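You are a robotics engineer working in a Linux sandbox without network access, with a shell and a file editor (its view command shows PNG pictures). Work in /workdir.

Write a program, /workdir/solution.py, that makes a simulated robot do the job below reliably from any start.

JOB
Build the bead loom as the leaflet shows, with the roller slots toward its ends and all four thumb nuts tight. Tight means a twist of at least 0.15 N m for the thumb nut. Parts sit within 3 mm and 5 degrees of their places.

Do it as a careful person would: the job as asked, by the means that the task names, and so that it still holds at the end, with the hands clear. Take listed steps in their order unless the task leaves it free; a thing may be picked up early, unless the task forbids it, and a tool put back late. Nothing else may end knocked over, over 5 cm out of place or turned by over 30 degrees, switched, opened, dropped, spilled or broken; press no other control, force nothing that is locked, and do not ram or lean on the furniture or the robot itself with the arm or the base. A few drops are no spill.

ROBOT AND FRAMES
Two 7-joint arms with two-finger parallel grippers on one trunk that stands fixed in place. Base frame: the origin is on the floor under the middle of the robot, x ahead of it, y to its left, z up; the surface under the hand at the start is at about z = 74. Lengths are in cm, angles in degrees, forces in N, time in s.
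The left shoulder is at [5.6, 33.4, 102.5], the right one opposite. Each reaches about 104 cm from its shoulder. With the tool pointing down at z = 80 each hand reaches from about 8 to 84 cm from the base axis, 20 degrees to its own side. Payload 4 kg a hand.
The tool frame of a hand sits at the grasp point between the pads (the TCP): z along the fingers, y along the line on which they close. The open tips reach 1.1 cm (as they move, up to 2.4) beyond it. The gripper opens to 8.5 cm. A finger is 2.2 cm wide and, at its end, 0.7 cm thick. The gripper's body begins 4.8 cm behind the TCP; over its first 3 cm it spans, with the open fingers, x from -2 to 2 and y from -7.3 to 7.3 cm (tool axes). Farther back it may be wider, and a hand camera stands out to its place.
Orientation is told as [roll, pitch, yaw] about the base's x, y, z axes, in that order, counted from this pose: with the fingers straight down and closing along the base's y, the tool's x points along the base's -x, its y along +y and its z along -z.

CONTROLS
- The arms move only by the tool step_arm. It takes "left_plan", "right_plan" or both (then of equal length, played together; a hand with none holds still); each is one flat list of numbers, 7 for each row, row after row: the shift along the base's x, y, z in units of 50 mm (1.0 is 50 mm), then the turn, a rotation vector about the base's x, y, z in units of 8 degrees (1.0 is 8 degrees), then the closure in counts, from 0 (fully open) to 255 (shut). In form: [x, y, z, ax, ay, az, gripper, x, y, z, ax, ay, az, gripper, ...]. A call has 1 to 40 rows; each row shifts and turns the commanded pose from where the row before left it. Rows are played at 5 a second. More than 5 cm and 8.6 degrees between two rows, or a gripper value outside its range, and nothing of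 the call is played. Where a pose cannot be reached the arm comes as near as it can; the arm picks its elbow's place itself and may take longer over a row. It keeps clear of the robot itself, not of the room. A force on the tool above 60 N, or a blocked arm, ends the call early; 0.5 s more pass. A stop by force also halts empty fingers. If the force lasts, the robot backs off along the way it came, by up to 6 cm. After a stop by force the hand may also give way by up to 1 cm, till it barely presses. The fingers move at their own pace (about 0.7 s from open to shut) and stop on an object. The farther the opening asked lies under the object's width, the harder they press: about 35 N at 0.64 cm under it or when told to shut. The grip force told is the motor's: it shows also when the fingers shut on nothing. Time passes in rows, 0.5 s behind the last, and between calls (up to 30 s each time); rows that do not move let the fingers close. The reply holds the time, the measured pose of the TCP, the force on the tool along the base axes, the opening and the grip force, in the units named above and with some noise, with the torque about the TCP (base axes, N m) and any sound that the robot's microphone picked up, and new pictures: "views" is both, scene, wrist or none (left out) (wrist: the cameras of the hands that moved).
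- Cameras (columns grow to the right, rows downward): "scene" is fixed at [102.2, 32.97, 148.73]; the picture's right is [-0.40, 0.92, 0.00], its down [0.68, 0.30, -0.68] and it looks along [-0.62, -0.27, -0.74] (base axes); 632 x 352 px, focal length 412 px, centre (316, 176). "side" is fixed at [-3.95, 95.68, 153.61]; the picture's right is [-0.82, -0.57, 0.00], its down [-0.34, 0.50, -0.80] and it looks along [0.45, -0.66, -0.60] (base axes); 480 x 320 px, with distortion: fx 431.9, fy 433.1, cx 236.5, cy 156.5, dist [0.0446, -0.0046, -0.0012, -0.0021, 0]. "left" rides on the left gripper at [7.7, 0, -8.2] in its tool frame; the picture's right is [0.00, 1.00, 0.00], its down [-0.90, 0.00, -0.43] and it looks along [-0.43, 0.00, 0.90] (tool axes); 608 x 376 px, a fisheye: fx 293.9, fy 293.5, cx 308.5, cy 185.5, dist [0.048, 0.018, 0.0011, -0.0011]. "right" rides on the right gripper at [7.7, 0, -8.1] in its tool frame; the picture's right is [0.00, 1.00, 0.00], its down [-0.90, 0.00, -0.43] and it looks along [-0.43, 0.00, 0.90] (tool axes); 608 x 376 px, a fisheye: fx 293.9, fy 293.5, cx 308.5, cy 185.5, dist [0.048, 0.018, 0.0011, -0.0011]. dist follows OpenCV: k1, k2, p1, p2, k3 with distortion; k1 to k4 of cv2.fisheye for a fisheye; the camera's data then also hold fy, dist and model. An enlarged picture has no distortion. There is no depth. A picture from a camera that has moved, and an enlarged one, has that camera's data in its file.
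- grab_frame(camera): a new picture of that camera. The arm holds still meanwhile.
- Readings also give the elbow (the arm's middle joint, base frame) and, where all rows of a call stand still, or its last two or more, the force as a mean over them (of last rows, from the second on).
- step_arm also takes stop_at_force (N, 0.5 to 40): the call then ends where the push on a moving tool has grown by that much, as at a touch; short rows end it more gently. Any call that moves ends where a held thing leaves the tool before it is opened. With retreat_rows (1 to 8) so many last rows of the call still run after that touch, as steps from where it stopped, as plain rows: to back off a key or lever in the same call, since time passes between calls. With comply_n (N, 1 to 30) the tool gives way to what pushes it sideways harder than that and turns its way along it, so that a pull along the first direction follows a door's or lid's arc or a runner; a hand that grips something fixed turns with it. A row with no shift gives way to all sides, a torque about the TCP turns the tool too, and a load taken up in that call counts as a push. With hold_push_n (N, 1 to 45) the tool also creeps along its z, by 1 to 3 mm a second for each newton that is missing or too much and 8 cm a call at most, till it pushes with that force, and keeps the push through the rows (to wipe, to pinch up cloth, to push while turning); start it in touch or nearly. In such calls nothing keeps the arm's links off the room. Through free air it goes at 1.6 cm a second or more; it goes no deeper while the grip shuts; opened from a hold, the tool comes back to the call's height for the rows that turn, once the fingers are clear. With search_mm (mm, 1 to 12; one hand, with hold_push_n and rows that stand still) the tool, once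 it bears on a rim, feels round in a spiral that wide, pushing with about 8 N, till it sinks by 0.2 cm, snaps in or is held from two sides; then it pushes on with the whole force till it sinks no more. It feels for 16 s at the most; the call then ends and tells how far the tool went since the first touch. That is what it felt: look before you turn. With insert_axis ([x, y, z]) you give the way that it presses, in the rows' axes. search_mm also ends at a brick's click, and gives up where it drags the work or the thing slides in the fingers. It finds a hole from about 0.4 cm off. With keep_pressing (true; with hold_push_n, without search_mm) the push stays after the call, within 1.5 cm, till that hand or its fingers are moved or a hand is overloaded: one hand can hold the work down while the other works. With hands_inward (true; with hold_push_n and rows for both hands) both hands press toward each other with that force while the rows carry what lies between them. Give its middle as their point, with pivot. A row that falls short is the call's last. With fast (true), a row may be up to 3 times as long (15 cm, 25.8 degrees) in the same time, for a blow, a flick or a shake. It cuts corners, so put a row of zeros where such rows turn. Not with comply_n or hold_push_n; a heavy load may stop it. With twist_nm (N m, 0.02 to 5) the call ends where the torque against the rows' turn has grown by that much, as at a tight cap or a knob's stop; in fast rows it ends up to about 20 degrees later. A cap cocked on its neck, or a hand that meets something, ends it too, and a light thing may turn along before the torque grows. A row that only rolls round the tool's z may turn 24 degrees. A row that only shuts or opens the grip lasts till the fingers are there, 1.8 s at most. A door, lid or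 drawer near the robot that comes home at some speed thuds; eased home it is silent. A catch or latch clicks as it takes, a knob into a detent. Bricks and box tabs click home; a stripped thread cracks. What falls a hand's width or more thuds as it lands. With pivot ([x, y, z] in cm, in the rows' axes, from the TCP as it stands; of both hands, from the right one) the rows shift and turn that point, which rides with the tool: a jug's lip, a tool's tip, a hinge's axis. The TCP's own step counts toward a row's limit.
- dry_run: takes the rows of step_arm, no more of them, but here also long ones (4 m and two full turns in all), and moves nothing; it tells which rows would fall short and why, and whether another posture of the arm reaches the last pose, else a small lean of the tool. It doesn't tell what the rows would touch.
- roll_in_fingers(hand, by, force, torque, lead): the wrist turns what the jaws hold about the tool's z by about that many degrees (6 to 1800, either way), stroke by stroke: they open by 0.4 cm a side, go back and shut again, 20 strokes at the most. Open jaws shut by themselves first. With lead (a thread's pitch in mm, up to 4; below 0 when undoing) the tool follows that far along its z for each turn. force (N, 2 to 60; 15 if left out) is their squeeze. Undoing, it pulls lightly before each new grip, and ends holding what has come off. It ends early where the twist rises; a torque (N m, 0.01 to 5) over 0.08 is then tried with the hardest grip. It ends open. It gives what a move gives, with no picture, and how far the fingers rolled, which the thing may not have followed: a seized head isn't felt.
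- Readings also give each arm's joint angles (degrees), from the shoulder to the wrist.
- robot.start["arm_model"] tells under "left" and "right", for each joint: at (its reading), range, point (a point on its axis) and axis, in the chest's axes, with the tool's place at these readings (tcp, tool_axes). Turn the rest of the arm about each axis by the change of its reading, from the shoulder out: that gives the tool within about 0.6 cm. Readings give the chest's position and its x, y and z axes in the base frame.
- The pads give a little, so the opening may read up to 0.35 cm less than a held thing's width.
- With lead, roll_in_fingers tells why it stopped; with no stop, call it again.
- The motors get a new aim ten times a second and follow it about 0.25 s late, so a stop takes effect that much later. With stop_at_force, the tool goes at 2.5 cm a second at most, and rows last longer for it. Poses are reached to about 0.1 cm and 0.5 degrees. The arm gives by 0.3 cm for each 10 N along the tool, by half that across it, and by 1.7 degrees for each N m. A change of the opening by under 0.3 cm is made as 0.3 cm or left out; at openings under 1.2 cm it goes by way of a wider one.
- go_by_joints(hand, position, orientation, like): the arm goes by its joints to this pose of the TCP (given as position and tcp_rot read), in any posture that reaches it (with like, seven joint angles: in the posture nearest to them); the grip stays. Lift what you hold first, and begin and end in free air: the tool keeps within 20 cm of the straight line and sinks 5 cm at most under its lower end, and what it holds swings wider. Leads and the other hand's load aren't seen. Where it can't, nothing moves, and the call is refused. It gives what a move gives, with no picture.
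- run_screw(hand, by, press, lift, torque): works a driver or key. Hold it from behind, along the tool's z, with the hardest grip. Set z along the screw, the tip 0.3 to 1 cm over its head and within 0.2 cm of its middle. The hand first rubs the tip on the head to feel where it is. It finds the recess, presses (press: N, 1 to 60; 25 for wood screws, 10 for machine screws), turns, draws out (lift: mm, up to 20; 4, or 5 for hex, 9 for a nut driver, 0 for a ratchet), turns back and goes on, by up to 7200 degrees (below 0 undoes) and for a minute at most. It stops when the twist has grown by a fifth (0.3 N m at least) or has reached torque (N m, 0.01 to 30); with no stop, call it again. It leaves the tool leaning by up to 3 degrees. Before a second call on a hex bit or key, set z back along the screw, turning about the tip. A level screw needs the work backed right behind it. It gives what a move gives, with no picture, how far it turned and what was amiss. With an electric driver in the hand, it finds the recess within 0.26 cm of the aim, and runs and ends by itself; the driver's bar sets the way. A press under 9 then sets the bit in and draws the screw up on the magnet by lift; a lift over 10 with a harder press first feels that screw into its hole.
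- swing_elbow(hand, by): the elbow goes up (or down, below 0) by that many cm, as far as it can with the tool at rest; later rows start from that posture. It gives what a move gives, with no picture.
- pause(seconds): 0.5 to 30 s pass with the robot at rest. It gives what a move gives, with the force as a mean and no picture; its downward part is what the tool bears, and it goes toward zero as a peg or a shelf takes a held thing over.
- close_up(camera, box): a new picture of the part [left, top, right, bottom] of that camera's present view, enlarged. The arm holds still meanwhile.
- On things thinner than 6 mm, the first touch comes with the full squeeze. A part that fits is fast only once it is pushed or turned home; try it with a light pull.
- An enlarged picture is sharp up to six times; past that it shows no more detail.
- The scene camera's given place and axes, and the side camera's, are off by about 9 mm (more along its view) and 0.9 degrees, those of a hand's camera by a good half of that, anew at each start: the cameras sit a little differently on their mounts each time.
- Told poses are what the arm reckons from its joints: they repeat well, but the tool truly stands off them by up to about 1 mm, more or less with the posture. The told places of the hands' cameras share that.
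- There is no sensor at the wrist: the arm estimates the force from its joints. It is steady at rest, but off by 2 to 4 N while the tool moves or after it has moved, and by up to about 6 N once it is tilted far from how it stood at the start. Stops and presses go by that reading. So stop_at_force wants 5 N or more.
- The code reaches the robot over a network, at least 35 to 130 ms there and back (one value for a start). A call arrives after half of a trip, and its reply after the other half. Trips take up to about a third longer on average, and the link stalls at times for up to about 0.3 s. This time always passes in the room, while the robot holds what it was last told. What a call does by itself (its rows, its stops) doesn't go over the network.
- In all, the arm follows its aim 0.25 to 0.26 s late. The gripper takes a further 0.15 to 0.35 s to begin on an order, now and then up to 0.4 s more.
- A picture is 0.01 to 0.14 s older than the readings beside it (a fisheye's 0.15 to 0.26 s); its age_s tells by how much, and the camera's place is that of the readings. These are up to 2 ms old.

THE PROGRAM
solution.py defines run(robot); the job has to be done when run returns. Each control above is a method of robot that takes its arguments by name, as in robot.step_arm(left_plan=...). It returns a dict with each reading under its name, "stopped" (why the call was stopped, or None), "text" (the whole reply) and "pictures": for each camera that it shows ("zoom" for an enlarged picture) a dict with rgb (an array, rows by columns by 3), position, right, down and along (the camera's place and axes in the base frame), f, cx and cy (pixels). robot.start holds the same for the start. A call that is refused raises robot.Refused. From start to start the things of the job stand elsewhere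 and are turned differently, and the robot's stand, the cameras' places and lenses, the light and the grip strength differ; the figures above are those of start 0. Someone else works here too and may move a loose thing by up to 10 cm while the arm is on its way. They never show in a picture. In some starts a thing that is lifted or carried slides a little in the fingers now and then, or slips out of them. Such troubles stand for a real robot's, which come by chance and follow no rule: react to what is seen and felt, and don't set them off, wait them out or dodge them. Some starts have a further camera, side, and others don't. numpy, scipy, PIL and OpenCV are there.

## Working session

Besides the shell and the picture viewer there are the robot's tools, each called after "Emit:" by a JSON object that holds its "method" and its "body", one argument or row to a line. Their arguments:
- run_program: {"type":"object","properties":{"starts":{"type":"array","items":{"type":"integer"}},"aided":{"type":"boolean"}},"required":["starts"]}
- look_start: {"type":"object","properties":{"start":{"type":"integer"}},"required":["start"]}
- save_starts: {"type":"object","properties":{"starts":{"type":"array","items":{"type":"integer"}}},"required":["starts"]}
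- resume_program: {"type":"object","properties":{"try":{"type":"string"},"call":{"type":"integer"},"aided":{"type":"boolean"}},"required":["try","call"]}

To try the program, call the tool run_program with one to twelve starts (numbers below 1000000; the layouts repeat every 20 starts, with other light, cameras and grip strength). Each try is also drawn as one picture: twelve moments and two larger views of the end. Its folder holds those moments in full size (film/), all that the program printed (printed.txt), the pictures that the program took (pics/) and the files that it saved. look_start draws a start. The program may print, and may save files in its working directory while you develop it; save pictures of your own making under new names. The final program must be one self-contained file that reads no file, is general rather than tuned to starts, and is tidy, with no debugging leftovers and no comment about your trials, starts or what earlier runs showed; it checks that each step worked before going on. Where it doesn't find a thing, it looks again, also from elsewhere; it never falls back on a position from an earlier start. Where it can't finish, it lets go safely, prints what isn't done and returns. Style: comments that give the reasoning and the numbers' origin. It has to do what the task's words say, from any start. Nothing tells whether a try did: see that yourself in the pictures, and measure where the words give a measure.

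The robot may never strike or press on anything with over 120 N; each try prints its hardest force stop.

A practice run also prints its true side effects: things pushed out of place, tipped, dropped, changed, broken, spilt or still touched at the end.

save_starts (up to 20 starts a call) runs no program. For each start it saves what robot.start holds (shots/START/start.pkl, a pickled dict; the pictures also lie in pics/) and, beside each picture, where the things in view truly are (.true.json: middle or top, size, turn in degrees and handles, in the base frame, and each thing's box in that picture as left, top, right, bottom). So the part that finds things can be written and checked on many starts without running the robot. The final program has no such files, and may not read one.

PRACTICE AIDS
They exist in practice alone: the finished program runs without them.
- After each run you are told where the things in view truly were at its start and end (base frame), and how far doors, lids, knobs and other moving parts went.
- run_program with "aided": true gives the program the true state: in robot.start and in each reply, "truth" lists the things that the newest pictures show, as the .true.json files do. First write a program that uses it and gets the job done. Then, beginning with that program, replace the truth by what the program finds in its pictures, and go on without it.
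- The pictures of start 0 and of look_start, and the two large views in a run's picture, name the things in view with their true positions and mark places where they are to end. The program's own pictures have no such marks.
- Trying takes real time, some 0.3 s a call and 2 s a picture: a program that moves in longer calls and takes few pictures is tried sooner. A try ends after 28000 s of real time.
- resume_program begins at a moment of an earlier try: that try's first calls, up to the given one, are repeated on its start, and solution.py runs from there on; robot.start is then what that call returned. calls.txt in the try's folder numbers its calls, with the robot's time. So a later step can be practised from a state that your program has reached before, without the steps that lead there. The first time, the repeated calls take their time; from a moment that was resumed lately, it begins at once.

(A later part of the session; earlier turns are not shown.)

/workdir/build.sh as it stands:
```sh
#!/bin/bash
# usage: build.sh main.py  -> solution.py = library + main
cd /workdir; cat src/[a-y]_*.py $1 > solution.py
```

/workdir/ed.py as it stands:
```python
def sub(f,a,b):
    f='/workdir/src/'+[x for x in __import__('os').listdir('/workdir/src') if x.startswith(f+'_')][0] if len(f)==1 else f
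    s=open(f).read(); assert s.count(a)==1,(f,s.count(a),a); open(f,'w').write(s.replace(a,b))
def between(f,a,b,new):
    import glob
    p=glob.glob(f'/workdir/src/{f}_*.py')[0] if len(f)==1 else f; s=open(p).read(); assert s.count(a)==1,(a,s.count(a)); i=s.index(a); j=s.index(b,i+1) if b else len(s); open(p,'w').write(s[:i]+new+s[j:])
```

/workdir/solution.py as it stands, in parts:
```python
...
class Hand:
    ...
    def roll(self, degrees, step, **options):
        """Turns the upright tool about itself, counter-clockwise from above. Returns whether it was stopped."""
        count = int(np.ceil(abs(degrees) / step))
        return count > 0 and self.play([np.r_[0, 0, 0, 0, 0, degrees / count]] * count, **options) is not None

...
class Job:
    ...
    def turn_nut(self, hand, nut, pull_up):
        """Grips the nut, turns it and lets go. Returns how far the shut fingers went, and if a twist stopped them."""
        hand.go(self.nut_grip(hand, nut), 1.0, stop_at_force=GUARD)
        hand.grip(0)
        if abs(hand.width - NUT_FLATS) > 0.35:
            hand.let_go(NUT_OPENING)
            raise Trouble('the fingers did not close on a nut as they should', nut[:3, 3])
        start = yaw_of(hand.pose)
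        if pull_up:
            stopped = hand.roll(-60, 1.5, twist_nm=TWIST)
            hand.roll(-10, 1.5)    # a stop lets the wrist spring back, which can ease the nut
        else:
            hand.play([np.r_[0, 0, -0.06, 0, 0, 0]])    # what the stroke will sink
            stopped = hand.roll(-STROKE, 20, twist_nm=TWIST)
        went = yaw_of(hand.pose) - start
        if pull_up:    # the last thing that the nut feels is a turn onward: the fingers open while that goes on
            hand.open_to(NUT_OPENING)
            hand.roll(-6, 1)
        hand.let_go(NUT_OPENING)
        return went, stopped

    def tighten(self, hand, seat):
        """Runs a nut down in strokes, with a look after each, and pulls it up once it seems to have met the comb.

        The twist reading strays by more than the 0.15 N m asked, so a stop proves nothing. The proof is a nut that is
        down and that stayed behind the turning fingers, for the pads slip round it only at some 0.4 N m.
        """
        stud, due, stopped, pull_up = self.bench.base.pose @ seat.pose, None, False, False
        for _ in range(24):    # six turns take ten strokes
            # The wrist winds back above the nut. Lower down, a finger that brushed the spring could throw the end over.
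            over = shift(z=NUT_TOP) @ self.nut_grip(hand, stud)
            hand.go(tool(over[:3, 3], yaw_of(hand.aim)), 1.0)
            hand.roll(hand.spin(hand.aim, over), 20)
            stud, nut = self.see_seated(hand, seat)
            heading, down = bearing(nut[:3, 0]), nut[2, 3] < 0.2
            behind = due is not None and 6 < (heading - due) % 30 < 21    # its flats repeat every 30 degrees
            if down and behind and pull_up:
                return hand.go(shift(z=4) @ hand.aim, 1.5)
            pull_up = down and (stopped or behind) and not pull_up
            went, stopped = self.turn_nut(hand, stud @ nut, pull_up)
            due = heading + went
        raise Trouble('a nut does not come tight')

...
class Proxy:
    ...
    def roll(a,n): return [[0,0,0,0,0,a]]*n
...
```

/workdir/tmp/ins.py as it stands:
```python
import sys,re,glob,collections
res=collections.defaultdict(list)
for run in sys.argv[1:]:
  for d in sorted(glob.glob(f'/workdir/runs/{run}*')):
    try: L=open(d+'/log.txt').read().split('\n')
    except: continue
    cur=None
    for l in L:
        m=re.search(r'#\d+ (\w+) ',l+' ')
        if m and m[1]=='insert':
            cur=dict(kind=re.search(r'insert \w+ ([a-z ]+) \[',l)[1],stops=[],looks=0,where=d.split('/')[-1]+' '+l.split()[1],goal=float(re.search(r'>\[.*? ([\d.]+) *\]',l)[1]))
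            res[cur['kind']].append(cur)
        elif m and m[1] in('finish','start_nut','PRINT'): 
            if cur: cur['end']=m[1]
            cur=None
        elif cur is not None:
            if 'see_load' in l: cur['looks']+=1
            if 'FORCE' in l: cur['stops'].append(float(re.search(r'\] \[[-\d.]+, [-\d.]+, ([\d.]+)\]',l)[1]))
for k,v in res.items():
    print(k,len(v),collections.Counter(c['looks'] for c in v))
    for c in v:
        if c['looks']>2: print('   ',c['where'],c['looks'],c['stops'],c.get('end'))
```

```bash
cd /workdir; grep -h heard runs/028_start44/log.txt runs/029_start4/log.txt | head -3; grep -h -o "heard: [a-z ]*" runs/02[457]_start*/log.txt | sort | uniq -c; for f in runs/01[6-9]_start*/log.txt runs/02[01457]_start*/log.txt; do grep -n "left the tool" $f | while IFS=: read n rest; do echo "$f"; head -$n $f | grep -E " (take|insert|set_down) " | tail -2 | cut -c1-150; echo "$rest" | cut -c1-190; tail -n +$n $f | grep -m1 -E "^ *[0-9]+ #[0-9]+ +new " | cut -c1-120; done; done
```

```text
      4 heard: thud
runs/019_start0/log.txt
   868 #474 take left thumb nut [51.73 38.78 75.27]>[55.21 -1.44 83.03] cost 1.5 lean 0/0 wind 305/255 open 3.8 
   884 #483 insert left thumb nut [51.76 38.82 75.47]>[55.21 -1.44 83.03] cost 1.5 lean 0/0 wind 293/255 open 3.8 thumb nut@[-9.2  4. ]
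   887 #485     step_arm {} ['heard: thud', 'stopped in row 7 (left hand): the held thing left the tool'] [53.29, 21.46, 89.8] [-0.5, -0.5, -0.8] 0.0
runs/019_start0/log.txt
   914 #500 insert left thumb nut [52.84 26.8  77.18]>[63.22 16.91 83.03] cost 2.1 lean 0/0 wind 133/296 open 3.8 thumb nut@[ 9.2 -4. ]
  1088 #594 take left thumb nut [69.06  6.89 75.2 ]>[55.36 -1.6  83.03] cost 2.2 lean 0/0 wind 47/255 open 3.8 
  1106 #603     step_arm {} ['stopped in row 5 (left hand): the held thing left the tool'] [69.01, 6.87, 79.78] [-1.1, -0.1, 0.0] 0.0
runs/019_start3/log.txt
   274 #126 set_down left cheek [31.76 18.94 95.82]>[32.  17.  75.2] cost 0.7 lean 20/6 wind 127/192 open 2.4
   293 #134 set_down left cheek [31.76 18.92 95.88]>[32.  17.  75.2] cost 0.7 lean 20/6 wind 128/192 open 2.4
   304 #138     step_arm {} ['heard: thud', 'stopped in row 16 (left hand): the held thing left the tool'] [35.03, 42.04, 103.01] [0.3, 0.6, 1.7] 0.0
runs/021_start0/log.txt
   258 #130 insert left cheek [44.09 31.51 78.78]>[63.23 -3.09 76.09] cost 0.6 lean 5/5 wind 264/309 open 2.4 cheek@[-10.8  -4. ]
   298 #150 take right roller [ 54.44 -29.08  75.15]>[59.28 -4.75 80.09] cost 0.2 lean 2/0 wind 266/38 open 3.5 
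   316 #159     step_arm {} ['stopped in row 5 (right hand): the held thing left the tool'] [54.57, -28.95, 79.18] [1.7, -1.6, 0.1] 0.0
   331 #166     new roller [ 54.4  -29.05  75.35] yaw 111 up [ 0.   -0.05  1.  ] ?
runs/021_start3/log.txt
   430 #194 take left roller [55.73 -1.1  75.13]>[46.54 16.38 80.05] cost 5.0 lean 0/0 wind 131/213 open 2.9 
   446 #203 insert left roller [55.78 -1.09 75.34]>[46.54 16.38 80.05] cost 5.0 lean 1/0 wind 132/213 open 2.9 roller@[12.4  0. ]
   451 #205     step_arm {} ['stopped in row 11 (left hand): the held thing left the tool'] [48.08, 13.55, 88.03] [0.9, -0.7, 0.3] 0.0
   462 #211     new roller [41.27 -0.58 77.23] yaw 143 up [-0.02 -0.05  1.  ] ?
runs/024_start13/log.txt
   328 #149 take right cheek [51.27 18.43 78.74]>[ 59.48 -14.48  76.02] cost 0.6 lean 5/5 wind 320/289 open 2.4 
   346 #158 insert right cheek [51.41 18.5  78.75]>[ 59.48 -14.48  76.02] cost 0.6 lean 5/5 wind 320/289 open 2.4 cheek@[-10.8  -4. ]
   351 #160     step_arm {} ['stopped in row 14 (right hand): the held thing left the tool'] [59.39, -14.57, 91.71] [-1.0, 0.3, 0.4] 0.0
   366 #167     new cheek [ 59.45 -13.98  80.16] yaw -86 up [0.11 0.02 0.99] ?
runs/024_start13/log.txt
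   573 #231 insert right roller [ 67.18 -33.57  75.94]>[ 55.68 -16.41  80.02] cost 2.6 lean 2/0 wind 83/205 open 3.5 roller@[-12.4   0. ]
   778 #257 take right comb [67.51 -9.4  74.63]>[53.97  5.12 82.02] cost 0.0 lean 1/0 wind 282/225 open 3.2 
   796 #267     step_arm {} ['stopped in row 5 (right hand): the held thing left the tool'] [67.51, -9.41, 79.05] [-1.7, 0.1, 0.9] 0.0
   815 #275     new comb [67.49 -9.47 74.71] yaw 108 up [ 0.   -0.05 -1.  ] ?
runs/024_start13/log.txt
  1480 #639 take left thumb nut [67.2   4.16 75.5 ]>[49.89  4.78 83.72] cost 1.6 lean 1/0 wind 156/257 open 3.8 
  1497 #648 insert left thumb nut [67.11  4.18 75.45]>[49.89  4.78 83.72] cost 1.6 lean 0/0 wind 139/257 open 3.8 thumb nut@[9.2 4. ]
  1498 #649     step_arm {} ['stopped in row 4 (left hand): the held thing left the tool'] [67.1, 4.15, 85.69] [-0.6, -0.9, 0.0] 0.0
  1511 #657     new thumb nut [66.99  4.18 75.61] yaw 48 up [-0.02  0.31  0.95] ?
runs/025_start44/log.txt
   252 #120 take right cheek [51.63 22.8  78.69]>[ 65.49 -11.79  76.11] cost 1.5 lean 15/15 wind 138/103 open 2.4 
   268 #129 insert right cheek [51.63 22.8  78.82]>[ 65.49 -11.79  76.11] cost 1.5 lean 15/15 wind 137/103 open 2.4 cheek@[-10.8  -4. ]
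   273 #131     step_arm {} ['heard: thud', 'stopped in row 13 (right hand): the held thing left the tool'] [64.77, -10.23, 91.78] [0.4, -1.1, 1.2] 0.0
   286 #138     new cheek [62.81 -4.91 80.35] yaw -89 up [ 0.01 -0.    1.  ] ?
runs/027_start44/log.txt
   206 #94 take left cheek [68.43 23.8  78.63]>[ 57.45 -11.77  76.11] cost 0.5 lean 5/5 wind 287/318 open 2.4 
   224 #103 insert left cheek [68.4  23.78 78.73]>[ 57.45 -11.77  76.11] cost 0.5 lean 5/5 wind 287/318 open 2.4 cheek@[-10.8   4. ]
   229 #105     step_arm {} ['heard: thud', 'stopped in row 12 (left hand): the held thing left the tool'] [59.4, -5.58, 91.63] [-1.6, -0.5, 0.7] 0.0
   249 #113     new cheek [61.12 -0.69 80.39] yaw -89 up [0. 0. 1.] ?
runs/027_start48/log.txt
   846 #448 take right thumb nut [27.08 23.41 75.42]>[49.88 15.71 83.75] cost 0.7 lean 1/0 wind 184/62 open 3.8 
   863 #457 insert right thumb nut [27.07 23.42 75.5 ]>[49.88 15.71 83.75] cost 0.7 lean 0/0 wind 150/62 open 3.8 thumb nut@[ 9.2 -4. ]
   865 #458     step_arm {} ['heard: thud', 'stopped in row 6 (right hand): the held thing left the tool'] [27.09, 23.39, 89.3] [0.7, 1.8, 0.1] 0.0
   882 #466     new thumb nut [41.65 16.4  86.15] yaw -108 up [-0.63  0.66  0.41] ?
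```

```bash
cd /workdir; cat > tmp/e3.py <<'E'
from ed import *
sub('h',"hand.roll(-10, 1.5)    # a stop lets the wrist spring back, which can ease the nut","hand.roll(-14, 1.5)    # a stop lets the wrist spring back, which can ease the nut; this is half a flat")
sub('h',"6 < (heading - due) % 30 < 21","6 < (heading - due) % 30 < 23")
sub('h',"for the pads slip round it only at some 0.4 N m.","for the pads slip round it at 0.3 N m at the least.")
E
PYTHONPATH=. python3 tmp/e3.py; ./build.sh "exp/dbg.py"; python3 -m py_compile solution.py && echo ok; awk 'length>120{print FILENAME": "FNR}' src/*.py; python3 tmp/ins.py 025; python3 tmp/ins.py 027; du -sh runs; df -h /workdir | tail -1
```

```text
ok
cheek 33 Counter({2: 30, 3: 2, 0: 1})
    025_start43 #128 3 [82.09, 81.03] finish
    025_start47 #80 3 [82.07] finish
roller 16 Counter({2: 16})
comb 16 Counter({2: 16})
thumb nut 31 Counter({2: 31})
cheek 33 Counter({2: 29, 3: 3, 0: 1})
    027_start4 #56 3 [82.14] finish
    027_start4 #84 3 [82.19] finish
    027_start4 #137 3 [82.17] finish
roller 16 Counter({2: 16})
comb 16 Counter({2: 16})
thumb nut 32 Counter({2: 31, 0: 1})
4.5G	runs
/dev/vda        252G  6.0G   76G   8% /
```

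```bash
cd /workdir && ls && wc -l src/*.py && cat build.sh && python3 -m py_compile solution.py && echo ok && ls runs 2>/dev/null | tail -5
```

```text
__pycache__
build.sh
dev.py
dv.py
ed.py
exp
explib.py
m7.py
m8.py
m9.py
meas1.py
meas2.py
meas3.py
meas4.py
meas5.py
meas6.py
mont.py
old
pics
runs
sheet.py
shots
solution.py
src
start0
summ.py
td.py
tf.py
tmp
tp.py
truth.py
   227 src/a_geom.py
   133 src/b_view.py
   121 src/c_fit.py
   199 src/d_parts.py
   276 src/e_hand.py
   362 src/f_search.py
   188 src/g_plan.py
   543 src/h_job.py
  2049 total
#!/bin/bash
# usage: build.sh main.py  -> solution.py = library + main
cd /workdir; cat src/[a-y]_*.py $1 > solution.py
ok
027_start50
027_start6
027_start9
028_start44
029_start4
```

```bash
cd /workdir && cat src/h_job.py
```

```text
# ---------------------------------------------------------------------------
# The job
# ---------------------------------------------------------------------------

TABLE_HEIGHT = 74.0    # about, until it is measured
HIGH = 11.5            # long ways keep this far over the table: above the finished loom, wherever it was pushed to
GUARD = 10             # N that end a move down among things; the force reading strays by up to 6
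TWIST = 0.3            # N m that end a stroke: more than the reading mostly strays, less than the pads pass on
NUT_OPENING = 3.8      # the fingers turn freely round a nut's corners (2.7 cm) and still clear the roller
PATIENCE = 40          # steps without a further seat done, before it gives up


class Job:
    def __init__(self, robot):
        self.hands = [Hand(robot, 'left'), Hand(robot, 'right')]
        self.bench = Bench(None)
        self.setbacks = Trouble, robot.Refused, ValueError    # the last is a fit that breaks down on a bad picture
        self.failures = []    # (side, tool pose, penalty) of the grips that came to nothing
        self.surveys = self.rounds = 0
        self.searched = False    # whether the whole table was searched since a part was last taken

    # -- getting about --

    def travel(self, hand, target, opening=None):
        """Goes up until nothing is in the way, across, and down to the target. An empty hand opens on the way."""
        opening = None if hand.load else opening
        relief = Relief(self.bench.table.z + HIGH, self.bench.things(), 1.5)
        closure = hand.closure
        if opening:
            hand.open_to(opening)
        body, hand.closure = hand.body(), closure
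        level = max(T[2, 3] - relief.clearance(apply(T, body))
                    for T in [hand.aim, *way(hand.aim, target, hand.spin(hand.aim, target), 1.5)])
        if level > hand.aim[2, 3] + 0.2:
            hand.go(shift(z=level - hand.aim[2, 3]) @ hand.aim)
        if opening:
            hand.open_to(opening)
        over = shift(z=max(level - target[2, 3], 0)) @ target
        hand.follow(way(hand.aim, over, hand.spin(hand.aim, over), 3.0 if hand.load else 4.0))
        if level > target[2, 3]:
            hand.go(target, 1.0, stop_at_force=GUARD)

    def park(self, hand):
        """Up and out to the hand's own side, where it is clear of the work and of the other arm."""
        spot = tool((42, 45 * hand.sign, self.bench.table.z + 29), 45 * hand.sign)
        if gap(hand.pose, spot)[0] > 2:
            self.travel(hand, spot)
        hand.untangle()

    def use(self, hand):
        for other in self.hands:
            if other is not hand or hand.tangled and not hand.load:
                self.park(other)
        return hand

    def hand_for(self, point):
        """The hand that is busy with a part, or else the one on that side."""
        return self.use(max(self.hands, key=lambda hand: (hand.load is not None, hand.sign * point[1])))

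    def vantage(self, hand, point, distance, heading, pitch=20):
        """A pose that shows the point, drawn toward the middle of the arm's range as far as need be.

        At heading 0 the camera is on the shoulder's side of the tool; a pitch of 25 looks straight down.
        """
        outward = bearing(point - hand.shoulder)
        T = hand.aimed_at(point, distance, outward + hand.sign * heading, pitch)
        pull = (apply(turn(z=outward), (40, 0, 0)) - hand.wrist(T)) * [1, 1, 0]
        relief = Relief(self.bench.table.z + HIGH, self.bench.things(), 1.5)
        poses = [pose(share * pull) @ T for share in np.linspace(0, 1, 21)]
        poses = [shift(z=max(-relief.clearance(apply(T, hand.body())), 0)) @ T for T in poses]
        return next((T for T in poses if hand.strain(T) < 1.5), poses[-1])

    # -- getting to know the table --

    def find_table(self):
        """Looks down and ahead with each hand, from well above all that stands on a table. Returns the views."""
        views, height = [], TABLE_HEIGHT + 34
        for hand in reversed(self.hands):
            hand.go(shift(z=height - hand.aim[2, 3]) @ hand.aim)
            for pitch in (15, -10):
                lookout = tool((44, 22 * hand.sign, height), 10 * hand.sign, pitch)
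                hand.follow(way(hand.aim, lookout, hand.spin(hand.aim, lookout), 4.0))
                views.append(hand.look())
            hand.untangle()
        self.bench.table = Table(views, TABLE_HEIGHT)
        return views

    def survey(self):
        """Views of the whole table. Each survey looks from other sides than the one before."""
        table, views = self.bench.table, []
        middle, swerve = (table.low[1] + table.high[1]) / 2, 50 * (self.surveys % 3)
        self.surveys += 1
        for hand in reversed(self.hands):
            self.use(hand)
            # The far half is seen with the camera ahead of the fingers, which would hide it otherwise.
            for deep, aside, heading in ((14, 38, 25), (14, 13, 25), (32, 12, 170), (32, 35, 170)):
                point = np.array([table.low[0] + deep, middle + hand.sign * aside, table.z])
                self.travel(hand, self.vantage(hand, point, 38, heading + swerve), FULLY_OPEN)
                views.append(hand.look())
        return views

    def calibrate(self, hand):
        """Finds how the camera truly sits on the hand, from four looks at the base and at the hand's own pads."""
        bench, stands, views, outlines = self.bench, [], [], []
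        self.use(hand)
        for heading, pitch, distance in ((20, 0, 26), (90, 22, 24), (170, 10, 26), (260, -15, 28)):
            self.travel(hand, self.vantage(hand, bench.base.middle - 3 * X, distance, heading, pitch), FULLY_OPEN)
            height, width = hand.lens['rgb'].shape[:2]
            views.append(hand.enlarge(((width - height) / 2, 0), ((width + height) / 2, height)))
            stands.append(hand.pose)
            match = locate(views[-1:], BASE.shape, bench.base.pose, [1.5, 1.5, 1.2, 0, 0, 2], [1, 1, 1, 1, 1, 3])
            if match.share < 0.5:
                raise Trouble('the base is not where it was seen')
            outlines += match.outlines

        # The unknowns: the camera on its mount, the base on the table, and the arm's small error at each stand.
        camera, base = hand.camera, bench.base.pose
        spread = np.array([0.6] * 6 + [1, 1, 1, 2] + [0.04, 0.04, 0.04, 0.08, 0.08, 0.08] * len(views))

        def mount(x):
            return camera @ nudge(x[:6])

        def placed(x, k):
            return stands[k] @ nudge(x[10 + 6 * k:16 + 6 * k]) @ mount(x), base @ nudge([*x[6:9], 0, 0, x[9]])

        def misfit(x):
            offs = [o.view.image_of(apply(np.linalg.solve(*placed(x, k)), o.points[::10])) - o.pixels[::10]
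                    for k, o in enumerate(outlines)]
            return np.r_[np.concatenate(offs).ravel() / 3, x / spread]

        x = least_squares(misfit, np.zeros(len(spread)), x_scale=spread).x
        on_base = [(view, BASE.shape, (), partial(placed, k=k)) for k, view in enumerate(views)]
        on_pads = [(View(v.picture, camera), pads(hand.width), (), lambda x: (mount(x), np.eye(4))) for v in views]
        for terms, reach in ((on_base, 0.4), (on_base + on_pads, 0.2)):
            camera, base = mount(x), placed(x, 0)[1]
            x, share, _ = adjust(terms, spread, reach)
        if share < LIKELY:
            raise Trouble(f'the looks of the {hand.side} hand at the base disagree')
        hand.camera, base = rigid(mount(x)), placed(x, 0)[1]
        bench.table.z = base[2, 3]
        bench.set_base(base)

    def get_to_know(self):
        bench = self.bench
        views = self.survey() if bench.table else self.find_table()    # a second try looks from elsewhere
        bench.find_base(views)
        for hand in self.hands:
            self.calibrate(hand)
        bench.take_stock(self.survey())

    def views_round(self, point, radius, distance):
        """Enlarged pictures of all within a radius of a point, from three sides that differ from time to time."""
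        hand, views = self.hand_for(point), []
        self.rounds += 1
        for heading in np.array([20, 115, 210]) + 25 * (self.rounds % 4):
            self.travel(hand, self.vantage(hand, point, distance, heading, 12), FULLY_OPEN)
            views.append(hand.look_closely(circle(*point, radius), 1))
            views[-1].blockers += hand.load.shape.moved(hand.pose).solids if hand.load else []
        return views

    def look_round(self, point):
        """Takes stock near a point. 18 cm covers a part that was moved, or that fell and rolled."""
        point = np.r_[point[:2], self.bench.table.z]
        self.bench.take_stock(self.views_round(point, 18, 34), (point, 18))

    # -- close looks --

    def see_part(self, hand, part, slack):
        """Corrects a loose part's pose, which is known to about slack cm."""
        kind, known = part.kind, solids_of(self.bench.things(but=[part]))
        view = hand.look_closely(part.shape.corners, slack + 1)
        swing = min(np.degrees(slack / kind.radius), 15)
        match = locate([view], kind.shape, part.pose, [slack, slack, 0, 0, 0, swing], [0.5, 0.5, 0.3, 2, 2, 5],
                       known, pose(part.middle))
        if not match.likely:
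            raise Trouble(f'a {kind.name} is not where it was seen', part.middle)
        part.pose = match.pose

    def see_load(self, hand, view):
        """Corrects the pose of the part in the fingers, and looks farther afield as long as the fit is not sure.

        The part may have slid down along the pads, which are 3.75 cm long, and it may have swung between them.
        """
        load, pinch, spread = hand.load, hand.pose @ shift(z=1.5), [0.3, 0.05, 0.3, 0.5, 3, 0.5]
        held = hand.pose @ load.pose
        fits = [locate([view], load.kind.shape, held, [0.5, 0, 0.5, 0, 6, 0], spread, frame=pinch)]
        for swings in ((-10, 0, 10), range(-90, 91, 10)):
            if max(fit.share for fit in fits) < SURE:
                guesses = [pinch @ nudge([x, 0, z, 0, swing, 0]) @ inverse(pinch) @ held
                           for x, z, swing in product(np.arange(-1.5, 1.6, 0.5), np.arange(-1, 3.6, 0.5), swings)]
                fits += [refine([view], load.kind.shape, T, spread, 0.3, frame=pinch) for T in guesses]
        match = max(fits, key=lambda fit: fit.evidence)
        if not match.likely:
            raise Trouble(f'the {load.kind.name} in the fingers is not to be made out')
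        load.pose = inverse(hand.pose) @ match.pose

    def see_loom(self, view, seat, part):
        """The base's pose as this picture has it near the seat, with the seat's part in the way.

        What is read off one picture shares that picture's errors, so they drop out between part and seat.
        """
        bench = self.bench
        match = locate([view], bench.loom(but=[seat]), bench.base.pose, [0.5, 0.5, 0, 0, 0, 2],
                       [0.3, 0.3, 0.1, 0.1, 0.1, 1], solids_of([part, *bench.others]),
                       pose((bench.base.pose @ seat.pose)[:3, 3]))
        if match.share_within(0.1) < 0.72:    # the cheeks have that much play; without one, 0.6 at most is left
            bench.doubt(seat)
            raise Trouble('the loom does not stand as it was built', bench.base.middle)
        bench.set_base(match.pose)
        return match.pose

    def round_seat(self, seat):
        """Points that frame a seat's part and the end of the base that it belongs to."""
        end = np.sign(seat.pose[0, 3])
        return apply(self.bench.base.pose, [*oblong((7 * end, 15 * end), (-6.2, 6.2), BASE_TOP),
                                            *apply(seat.pose, seat.kind.shape.corners)])

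    def see_seated(self, hand, seat):
        """A filled seat's pose, and its part's pose in it. A part that doesn't sit there counts as loose again."""
        bench, kind = self.bench, seat.kind
        view = hand.look_closely(self.round_seat(seat), 0.5)
        loom = self.see_loom(view, seat, Thing(kind, bench.base.pose @ seat.pose))
        goal, known = loom @ seat.pose, solids_of(bench.others) + bench.loom(but=[seat]).moved(loom).solids
        up = FIRST_THREAD / 2 if kind is NUT else 0    # a nut may be anywhere on its thread, and turned any way
        match = locate([view], kind.shape, shift(z=up) @ goal, [0.2, 0.2, 0.2 + up, 0, 0, 15 if up else 0],
                       [0.2, 0.2, 0.3, 2, 2, 10], known)
        # The job allows 3 mm and 5 degrees; a look is good to about 0.5 mm and 1 degree.
        beside, askew = seat.misfit(inverse(loom) @ match.pose)
        if not match.likely or beside > 0.24 or askew > 4:
            seat.filled = False
            bench.doubt(seat)
            raise Trouble(f'a {kind.name} does not sit in its place', goal[:3, 3])
        return goal, inverse(goal) @ match.pose

    # -- handling parts --

    def take(self, move, planner):
        """Takes a part, after a look from nearby and another with the fingers already round it."""
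        hand, part, grip = move.hand, move.part, move.grip
        self.failures.append((hand.side, part.pose @ grip.pose, 6.5))    # until it has worked
        part.in_doubt = True
        stand = part.pose @ grip.pose @ shift(z=-7)
        deficit = -planner.soft.clearance(apply(stand, skin(grip.opening, grip.width)))
        self.travel(hand, shift(z=max(deficit, 0)) @ stand, grip.opening)
        self.see_part(hand, part, 0.8)
        grip, _ = planner.clear(grip, part.pose)
        if not grip:
            raise Trouble(f'a {part.kind.name} lies too near to something for the grip that was meant')
        hand.go(shift(z=7) @ part.pose @ grip.pose)
        hand.go(part.pose @ grip.pose, 1.0, stop_at_force=GUARD)
        self.see_part(hand, part, 0.4)
        hand.go(part.pose @ grip.pose, 0.5, stop_at_force=GUARD)
        hand.grip(0)
        if abs(hand.width - grip.width) > 0.35:
            hand.let_go(grip.opening)
            raise Trouble(f'the fingers did not close on a {part.kind.name} as they should', part.middle)
        self.failures.pop()
        self.bench.others.remove(part)
        self.bench.in_hand = part.kind
        hand.load, hand.load_width = Thing(part.kind, inverse(grip.pose)), hand.width
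        hand.go(shift(z=2.5) @ hand.aim, 1.0)

    def release(self, hand, opening):
        self.bench.in_hand = None
        hand.let_go(opening)
        hand.go(shift(z=6) @ hand.aim, 1.5)

    def tool_for(self, hand, goal):
        """The tool pose that has the load at the goal, if the arm can take it and it is clear."""
        T = goal @ inverse(hand.load.pose)
        relief = Relief(self.bench.table.z, self.bench.things())
        if not np.isfinite(hand.strain(T)) or relief.clearance(apply(T, skin(*[round(hand.width, 1)] * 2))) < -0.1:
            raise Trouble(f'the {hand.load.kind.name} has shifted too far in the fingers')
        return T

    def set_down(self, move):
        """Leaves the load on the table, let down until it touches. How it then lies has to be seen."""
        hand, kind = move.hand, move.hand.load.kind
        T = move.goal @ inverse(hand.load.pose)
        self.travel(hand, shift(z=5) @ T)    # higher than it can have slid
        with suppress(Trouble):              # if it can't be set down as planned, it is set down as it hangs
            self.see_load(hand, hand.look_closely(apply(hand.pose, hand.load.shape.corners), 3))
            T = self.tool_for(hand, move.goal)
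        hand.go(shift(z=max(hand.aim[2, 3] - T[2, 3], 2)) @ T, 1.0)
        hand.feel_to(shift(z=-1) @ T, 0.4, 7)
        self.bench.others.append(Thing(kind, move.goal, in_doubt=True))
        self.release(hand, move.grip.opening)

    def put_aside(self, hand):
        """Frees the hand of a part that it can't go on with: on the nearest good spot, upright if that can be."""
        part = Thing(hand.load.kind, hand.pose @ hand.load.pose)
        width = round(hand.load_width, 1)
        grip = Grip(inverse(hand.load.pose), apply(inverse(hand.load.pose), UP), width, width + 1.2, 0)
        planner = Planner(self.bench, part, [hand], self.failures)
        spots = list(planner.free_spots())
        for flips, spot in product(range(3), spots):
            for move in planner.set_downs(part, {hand: [(grip, 0)]}, spot, flips)[:3]:
                if hand.can_reach(move.goal @ grip.pose):
                    return self.set_down(move)
        if not spots:
            raise Trouble(f'there is no room to set a {part.kind.name} down')
        hanging = tool(spots[0], bearing(spots[0] - hand.shoulder) + 90 * hand.sign) @ hand.load.pose
        goal = shift(z=spots[0][2] - apply(hanging, part.kind.shape.corners)[:, 2].min()) @ hanging
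        return self.set_down(Move(hand, part, grip, goal, 0))

    def insert(self, move, seat):
        """Lowers the load into its seat, steered by pictures that show both. Returns the seat's pose as last seen.

        The pads fix the part sideways; along them only its depth in the picture tells. So after two misses the aim
        goes to and fro along the pads, in steps of the play that the seats have.
        """
        hand, kind, loom = move.hand, seat.kind, self.bench.base.pose
        place, offsets = inverse(loom) @ move.goal, [0, 0, 0.12, -0.12, 0.24, -0.24]
        self.travel(hand, shift(z=kind.entry + 3) @ move.goal @ inverse(hand.load.pose))
        for _ in range(12):
            view = hand.look_closely(np.vstack([self.round_seat(seat), apply(hand.pose, hand.load.shape.corners)]), 0.5)
            self.see_load(hand, view)
            loom = self.see_loom(view, seat, Thing(kind, hand.pose @ hand.load.pose))
            T = self.tool_for(hand, loom @ place)
            T = pose(offsets[0] * unit(np.cross(T[:3, 1], UP))) @ T
            ready = shift(z=kind.entry + 0.4) @ T
            off, turned = gap(hand.pose, ready)
            hand.go(shift(z=max(hand.aim[2, 3] - ready[2, 3], 0)) @ ready, 1.0)    # across first, then down
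            if off > 0.3 or turned > 2:
                hand.go(ready, 1.0, stop_at_force=GUARD)
                continue
            hand.feel_to(shift(z=-0.4) @ T, 0.3, 6 if kind is NUT else 9)
            if hand.pose[2, 3] - T[2, 3] < 0.25:
                return loom @ seat.pose
            hand.go(ready, 1.0)
            offsets.pop(0)
            if not offsets:
                break
        self.bench.doubt(seat)
        raise Trouble(f'a {kind.name} would not go into its place')

    def start_nut(self, hand, stud):
        """The first stroke, about the stud and not about the tool: the nut may sit off the middle of the pads."""
        if lean_of(hand.pose) > 6:
            raise Trouble('a nut sits askew in the fingers')
        pressed = shift(z=hand.pose[2, 3] - hand.aim[2, 3] - 0.1) @ hand.aim    # 3 N, so that the thread catches
        room = STROKE + hand.sign * (hand.winding(hand.pose) - wound_back(hand))
        poses = [stud @ shift(z=-a / 3600) @ turn(z=-a) @ inverse(stud) @ pressed for a in np.arange(0, room, 7.5)]
        hand.play(rows_through([hand.aim, *poses]))
        self.bench.in_hand = None
        hand.let_go(NUT_OPENING)

    def nut_grip(self, hand, nut):
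        """The upright tool pose round a nut on its stud, across flats, with the wrist wound back."""
        position = nut[:3, 3] + (0.95 + tip_reach(NUT_FLATS)) * UP    # the tips pass 0.25 over the comb's spring
        poses = [tool(position, bearing(nut[:3, 0]) + a) for a in range(0, 360, 30)]
        return min(poses, key=lambda T: abs(hand.winding(T) - wound_back(hand)))

    def turn_nut(self, hand, nut, pull_up):
        """Grips the nut, turns it and lets go. Returns how far the shut fingers went, and if a twist stopped them."""
        hand.go(self.nut_grip(hand, nut), 1.0, stop_at_force=GUARD)
        hand.grip(0)
        if abs(hand.width - NUT_FLATS) > 0.35:
            hand.let_go(NUT_OPENING)
            raise Trouble('the fingers did not close on a nut as they should', nut[:3, 3])
        start = yaw_of(hand.pose)
        if pull_up:
            stopped = hand.roll(-60, 1.5, twist_nm=TWIST)
            hand.roll(-14, 1.5)    # a stop lets the wrist spring back, which can ease the nut; this is half a flat
        else:
            hand.play([np.r_[0, 0, -0.06, 0, 0, 0]])    # what the stroke will sink
            stopped = hand.roll(-STROKE, 20, twist_nm=TWIST)
        went = yaw_of(hand.pose) - start
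        if pull_up:    # the last thing that the nut feels is a turn onward: the fingers open while that goes on
            hand.open_to(NUT_OPENING)
            hand.roll(-6, 1)
        hand.let_go(NUT_OPENING)
        return went, stopped

    def tighten(self, hand, seat):
        """Runs a nut down in strokes, with a look after each, and pulls it up once it seems to have met the comb.

        The twist reading strays by more than the 0.15 N m asked, so a stop proves nothing. The proof is a nut that is
        down and that stayed behind the turning fingers, for the pads slip round it at 0.3 N m at the least.
        """
        stud, due, stopped, pull_up = self.bench.base.pose @ seat.pose, None, False, False
        for _ in range(24):    # six turns take ten strokes
            # The wrist winds back above the nut. Lower down, a finger that brushed the spring could throw the end over.
            over = shift(z=NUT_TOP) @ self.nut_grip(hand, stud)
            hand.go(tool(over[:3, 3], yaw_of(hand.aim)), 1.0)
            hand.roll(hand.spin(hand.aim, over), 20)
            stud, nut = self.see_seated(hand, seat)
            heading, down = bearing(nut[:3, 0]), nut[2, 3] < 0.2
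            behind = due is not None and 6 < (heading - due) % 30 < 23    # its flats repeat every 30 degrees
            if down and behind and pull_up:
                return hand.go(shift(z=4) @ hand.aim, 1.5)
            pull_up = down and (stopped or behind) and not pull_up
            went, stopped = self.turn_nut(hand, stud @ nut, pull_up)
            due = heading + went
        raise Trouble('a nut does not come tight')

    def finish(self, seat, hand=None):
        """Makes sure of a filled seat. The hand that has just filled it is still there."""
        goal = self.bench.base.pose @ seat.pose
        if seat.kind is NUT:
            if not hand:
                hand = self.use(min(self.hands, key=lambda h: h.strain(shift(z=7) @ self.nut_grip(h, goal))))
                self.travel(hand, shift(z=NUT_TOP) @ self.nut_grip(hand, goal), NUT_OPENING)
            self.tighten(hand, seat)
        else:
            if not hand:
                hand = self.hand_for(goal[:3, 3])
                self.travel(hand, self.vantage(hand, goal[:3, 3], 22, 60, 0), FULLY_OPEN)
            self.see_seated(hand, seat)
        seat.done = True

    def choose(self, kind):
        """The next move for a kind, its planner, and the seat that it fills (None if the part stops over)."""
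        bench = self.bench
        empty, parts = bench.open_seats(kind), bench.of_kind(kind)
        goals = [bench.base.pose @ seat.landing for seat in empty]
        planners = [Planner(bench, part, self.hands, self.failures) for part in parts]
        takes = [planner.takes(part) for planner, part in zip(planners, parts)]
        moves = [[planner.move(part, ways, goal, kind is NUT) for goal in goals]
                 for planner, part, ways in zip(planners, parts, takes)]
        # The parts are dealt out to the seats as a whole, so that the last isn't left with one it can't reach.
        # One that has fallen on the base goes first, since it may lie in the way of another.
        costs = np.array([[move.cost if move else 30 for move in row] for row in moves])
        on_base = [Relief(0, [bench.base]).under(part.shape.corners).any() for part in parts]
        for i, j in sorted(zip(*linear_sum_assignment(costs)), key=lambda pair: (not on_base[pair[0]], costs[pair])):
            if moves[i][j]:
                return moves[i][j], planners[i], empty[j]
            move = planners[i].stopover(parts[i], takes[i], goals[j])
            if move:
                return move, planners[i], None
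        return None, None, None

    def make_room(self, kind):
        """Draws a part that no grip gets on with away from its neighbours, with the shut finger tips on its top."""
        for part in self.bench.of_kind(kind):
            part.in_doubt = True
            hand, touch, way_out = Planner(self.bench, part, self.hands, self.failures).drag(part)
            if hand:
                self.travel(self.use(hand), shift(z=4) @ touch)
                hand.grip(0)
                if hand.feel_to(shift(z=-0.5) @ touch, 0.4, 6):
                    part.pose = pose(way_out) @ part.pose
                    hand.play([np.r_[0, 0, -0.2, 0, 0, 0], STILL])    # the arm's give makes this about 7 N
                    hand.feel_to(pose(way_out) @ hand.aim, 0.4, 2 * GUARD)
                return hand.go(shift(z=6) @ hand.aim, 1.5)
        raise Trouble(f'no {kind.name} lies so that it can be taken')

    def fetch(self, kind):
        """Does the next thing that brings a part of this kind nearer to its seat."""
        bench = self.bench
        if bench.missing(kind) and not (self.searched and bench.of_kind(kind)):
            if self.searched:
                bench.phantoms.clear()    # one of them may have been wronged
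            self.searched = True
            bench.take_stock(self.survey())
            if not bench.of_kind(kind):
                raise Trouble(f'no {kind.name} is to be seen')
        for part in bench.of_kind(kind):
            if part.in_doubt:
                return bench.inspect(self.views_round(part.middle, kind.radius + 3, 24), part)
        move, planner, seat = self.choose(kind)
        if not move:
            return self.make_room(kind)
        hand = self.use(move.hand)
        for T in (move.part.pose @ move.grip.pose, move.goal @ move.grip.pose):
            if not hand.can_reach(T):
                self.failures.append((hand.side, T, HOPELESS))
                raise Trouble(f'the {hand.side} arm has no posture for the grip that was meant')
        self.searched = False
        self.take(move, planner)
        if not seat:
            return self.set_down(move)
        goal = self.insert(move, seat)
        if kind is NUT:
            self.start_nut(hand, goal)
        else:
            self.release(hand, move.grip.opening)
        seat.filled = True
        return self.finish(seat, hand)

    def recover(self, trouble):
        """Gets the picture of the table right again and the hands empty."""
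        self.bench.in_hand = next((hand.load.kind for hand in self.hands if hand.load), None)
        if getattr(trouble, 'near', None) is not None:
            self.look_round(trouble.near)
        for hand in self.hands:
            if hand.load:
                self.put_aside(hand)

    def work(self):
        """Fills the seats in the leaflet's order, and looks the rollers over once more: nothing holds them down."""
        known, trouble, looked_over, patience, most_done = False, None, False, PATIENCE, 0
        while patience > 0:
            patience -= 1
            try:
                if not known:
                    self.get_to_know()
                    known = True
                elif trouble:
                    self.recover(trouble)
                trouble = None
                seat = min((s for s in self.bench.seats if not s.done), key=lambda s: not s.filled, default=None)
                if seat and seat.filled:
                    self.finish(seat)
                elif seat:
                    self.fetch(seat.kind)
                elif looked_over:
                    return
                else:
                    looked_over = True
                    for seat in self.bench.seats:
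                        seat.done = seat.kind is not ROLLER
            except self.setbacks as new:
                trouble = new
                print(f'Trouble: {trouble}.')
            done = sum(seat.done for seat in self.bench.seats)
            if done > most_done:
                most_done, patience = done, PATIENCE

    def leave(self):
        """Ends with both hands empty and clear. A part that finds no good spot is let down where it hangs."""
        for hand in sorted(self.hands, key=lambda hand: not hand.load):
            with suppress(*self.setbacks):
                if hand.load:
                    self.put_aside(hand)
            with suppress(*self.setbacks):
                if hand.load:
                    hand.feel_to(shift(z=self.bench.table.z - hand.aim[2, 3]) @ hand.aim, 0.5, 7)
                    self.release(hand, hand.width + 1.2)
            with suppress(*self.setbacks):
                if self.bench.table:
                    self.park(hand)


def run(robot):
    job = Job(robot)
    job.work()
    job.leave()
    undone = [seat.kind.name + (' (set on, but not made sure of)' if seat.filled else '')
              for seat in job.bench.seats if not seat.done]
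    print(f'Not done: {", ".join(undone)}.' if undone else 'The loom is built and its four nuts are tight.')
```

```bash
cd /workdir && ./build.sh "exp/dbg.py exp/t_nuts.py" && python3 -m py_compile solution.py && echo ok && cat exp/dbg.py && cat exp/t_nuts.py && cat summ.py && ls runs | tail -12
```

```text
ok


# ======== development wrappers ========
import pickle, builtins, time, traceback, sys
_LOG=open('log.txt','w'); _J=open('joints.txt','w'); _N=[0]; _S=dict(clock=0,calls=0,truth=[],t0=time.time(),where='')
np.set_printoptions(precision=2,suppress=True,linewidth=200)
def log(*a): builtins.print(f"{_S['clock']:6.0f} #{_S['calls']}",*a,file=_LOG,flush=True)
def print(*a):
    if sys.exc_info()[0] not in (None,Trouble) and not issubclass(sys.exc_info()[0],Budget): log(traceback.format_exc())
    log('PRINT',*a); builtins.print(f"{_S['clock']:.0f}",*a)
def extra(reply): return [l for l in reply['text'].split('\n') if not l.startswith(('left_','right_','chest','clock','left joints','right joints','truth'))]
def show(name,*ms):
    ims={}
    for m in ms:
      for o in (m.outlines if hasattr(m,'outlines') else m):
        im=ims.setdefault(id(o.view),o.view.rgb[:,:,::-1].copy()); W=int(round(max(.05*o.scale,2))); off,w=o.match(W)
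        for p,k,ww in zip(o.pixels,off,w):
            cv2.circle(im,(int(p[0]*16),int(p[1]*16)),14,(0,255,0) if ww>0 and abs(k)<.65*W else (0,0,255),-1,cv2.LINE_AA,4)
    for im in ims.values():
        cv2.imwrite(f'd{_N[0]:03d}_{name}.jpg',im,[cv2.IMWRITE_JPEG_QUALITY,80]); _N[0]+=1
    return _N[0]-1
def six(T): return np.r_[T[:3,3],Rotation.from_matrix(T[:3,:3]).as_rotvec(degrees=True)]
class Budget(BaseException): pass
class Proxy:
    def __init__(s,r): s._r=r; s.start=r.start; s.Refused=r.Refused
    def __getattr__(s,n):
        f=getattr(s._r,n)
        def call(**k):
            _S['calls']+=1
            if _S['calls']>_S.get('most',2500) or time.time()-_S['t0']>_S.get('secs',7000): raise Budget()
            r=f(**k)
            _S['clock']=r.get('clock',_S['clock'])
            if r.get('truth'): _S['truth']=r['truth']
            _S['sq']=max(_S.get('sq',0),r.get('left_finger_force',0),r.get('right_finger_force',0))
            if n in('step_arm','go_by_joints','swing_elbow'):
                sd=k.get('hand') or ('left' if 'left_plan' in k else 'right')
                builtins.print(_S['calls'],sd,*[np.round(r[sd+'_'+q]).astype(int).tolist() for q in('position','tcp_rot','joint angles','elbow')],file=_J,flush=True)
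            if n in('step_arm','dry_run'):
                e=[l.replace('the force on the tool changed by as much as was asked','FORCE').replace('the torque grew by the amount asked','TWIST').split('; the commanded')[0][:170] for l in extra(r) if 'every row is in reach' not in l]
                if e:
                    sd='left' if 'left_plan' in k else 'right'
                    log('   ',n,{a:b for a,b in k.items() if 'plan' not in a},e,r.get(sd+'_position'),r.get(sd+'_contact_force'),r.get(sd+'_grip_width'))
            return r
        return call
_locate=locate
def locate(views,shape,guess,*a,**k):
    m=_locate(views,shape,guess,*a,**k); who=sys._getframe(1).f_code.co_name
    log('  ',who,six(inverse(guess)@m.pose),f'sh {m.share:.2f} n {m.count} d{show(who,m):03d}',f'within {m.share_within(0.1):.2f}' if who=='see_loom' else ''); return m
def _trace(cls,name,after=None):
    f=getattr(cls,name)
    def g(self,*a,**k):
        def d(x):
            if isinstance(x,Hand): return x.side
            if isinstance(x,Move): return f'{x.hand.side} {x.part.kind.name} {x.part.middle}>{x.goal[:3,3]} cost {x.cost:.1f} lean {lean_of(x.part.pose@x.grip.pose):.0f}/{lean_of(x.goal@x.grip.pose):.0f} wind {x.hand.winding(x.part.pose@x.grip.pose):.0f}/{x.hand.winding(x.goal@x.grip.pose):.0f} open {x.grip.opening:.1f}'
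            if isinstance(x,Seat): return f'{x.kind.name}@{x.pose[:2,3]}'
            if isinstance(x,Kind): return x.name
            if isinstance(x,np.ndarray) and x.size==3: return x
            return ''
        log(name,*map(d,a)); t=time.time(); r=f(self,*a,**k)
        if after: after(self,r,*a)
        return r
    setattr(cls,name,g)
def _line(t): return f'{t.kind.name} {t.middle} yaw {bearing(t.pose[:3,0]):.0f} up {t.pose[2,:3]}'+(' ?' if t.in_doubt else '')
def _dump(name,b,views,**k):
    pickle.dump(dict(views=[dict(pic=dict(v.picture,rgb=cv2.imencode('.png',v.rgb)[1]),pose=v.pose,blockers=v.blockers) for v in views],table=b.table.__dict__,base=b.base and b.base.pose,
        seats=[(s.filled,s.done) for s in b.seats],others=[(t.kind.name,t.pose,t.in_doubt) for t in b.others],in_hand=b.in_hand and b.in_hand.name,stocked=b.stocked,truth=_S['truth'],**k),open(f"{name}{_S['calls']:04d}.pkl",'wb'))
def _truth(name):
    for t in _S['truth']:
        if name.split()[-1] in t['name'] and 'rack' not in t['name'] and 'rest' not in t['name']: log('      TRUE',t['name'],t['centre'],t.get('yaw'),t.get('size'))
_ts=Bench.take_stock
def take_stock(b,views,within=None):
    _dump('stock',b,views,within=within); old=list(b.others); t0=time.time(); _ts(b,views,within)
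    log('take_stock',f'{time.time()-t0:.0f}s base',six(b.base.pose),'table',b.table.low,b.table.high,round(b.table.z,2),'missing',[k.name for k in(LEAFLET,RACK,REST,CHEEK,ROLLER,COMB,NUT) if b.missing(k)])
    for t in old:
        if t not in b.others: log('    gone',_line(t))
    for t in b.others:
        if t not in old: log('    new',_line(t))
    for k in(CHEEK,ROLLER,COMB,NUT):
        if old and b.open_seats(k): _truth(k.name)
Bench.take_stock=take_stock
_in=Bench.inspect
def inspect(b,views,part):
    _dump('insp',b,views,part=b.others.index(part)); old=list(b.others); t0=time.time(); log('inspect',_line(part))
    _in(b,views,part)
    for t in b.others:
        if t not in old:
            m=confirm(views,t,solids_of(b.things(but=[t])),0.2)
            log(f'    is {time.time()-t0:.0f}s',_line(t),m and f'sh {m.share:.2f} d{show("inspect",m):03d}')
Bench.inspect=inspect
for _n in('find_table','survey','look_round','take','set_down','put_aside','make_room','leave','insert','start_nut','tighten','finish'): _trace(Job,_n)
_trace(Job,'calibrate',lambda s,r,h: log('  camera',six(h.camera),'base',six(s.bench.base.pose)))
_trace(Job,'see_seated',lambda s,r,h,seat: log('  seated',six(r[1])))
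_trace(Job,'turn_nut',lambda s,r,h,n,p: log('  turned',p,f'{r[0]:.1f}',r[1],'squeeze',_S.get('sq')))
_sp=Job.see_part
def see_part(s,h,p,k): _sp(s,h,p,k); log('      part',p.middle,f'tilt {angle(p.pose[:3,2],UP):.1f}')
Job.see_part=see_part
PATIENCE=16
_run=run
def run(robot):
    try: (main if 'main' in globals() else _run)(Proxy(robot))
    except Budget: print('BUDGET')
    except Exception: log(traceback.format_exc()); builtins.print(traceback.format_exc()[-600:])
    log('real',round(time.time()-_S['t0']))


def main(robot):
    job=Job(robot); job.work()
    builtins.print('done',sum(s.done for s in job.bench.seats),round(_S['clock']))
    log('RECHECK'); out=[]
    for seat in job.bench.seats:
        if seat.kind is NUT and seat.done:
            goal=job.bench.base.pose@seat.pose
            hand=job.use(min(job.hands,key=lambda h:h.strain(shift(z=7)@job.nut_grip(h,goal))))
            job.travel(hand,shift(z=2)@job.nut_grip(hand,goal),NUT_OPENING)
            stud,a=job.see_seated(hand,seat)
            job.turn_nut(hand,stud@a,True)
            over=shift(z=2)@job.nut_grip(hand,stud)
            hand.go(tool(over[:3,3],yaw_of(hand.aim)),1.0); hand.roll(hand.spin(hand.aim,over),20)
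            stud,b=job.see_seated(hand,seat)
            out.append(f'{(bearing(b[:3,0])-bearing(a[:3,0])+15)%30-15:+.1f}/z{b[2,3]:.2f}')
            hand.go(shift(z=4)@hand.aim,1.5)
    builtins.print('recheck',*out,'squeeze',_S['sq'])
    job.leave()
import sys,re,glob,numpy as np
for run in sys.argv[1:]:
  for d in sorted(glob.glob(f'/workdir/runs/{run}*')):
    try: L=open(d+'/log.txt').read().split('\n')
    except: continue
    sh={}
    for l in L:
        m=re.search(r'(see_\w+|calibrate) \[.*sh ([\d.]+)',l)
        if m: sh.setdefault(m[1],[]).append(float(m[2]))
    print(d.split('/')[-1],L[-2].strip(),{k:(min(v),round(float(np.median(v)),2),len(v)) for k,v in sh.items()})
    for l in L:
        if 'PRINT' in l or 'Error' in l or ('step_arm' in l and 'FORCE' not in l and 'TWIST' not in l) or 'dry_run' in l or ("'stop_at_force': 10" in l): print('    ',l.strip()[:260])
025_start51
026_start48
027_start4
027_start43
027_start44
027_start46
027_start48
027_start50
027_start6
027_start9
028_start44
029_start4
```

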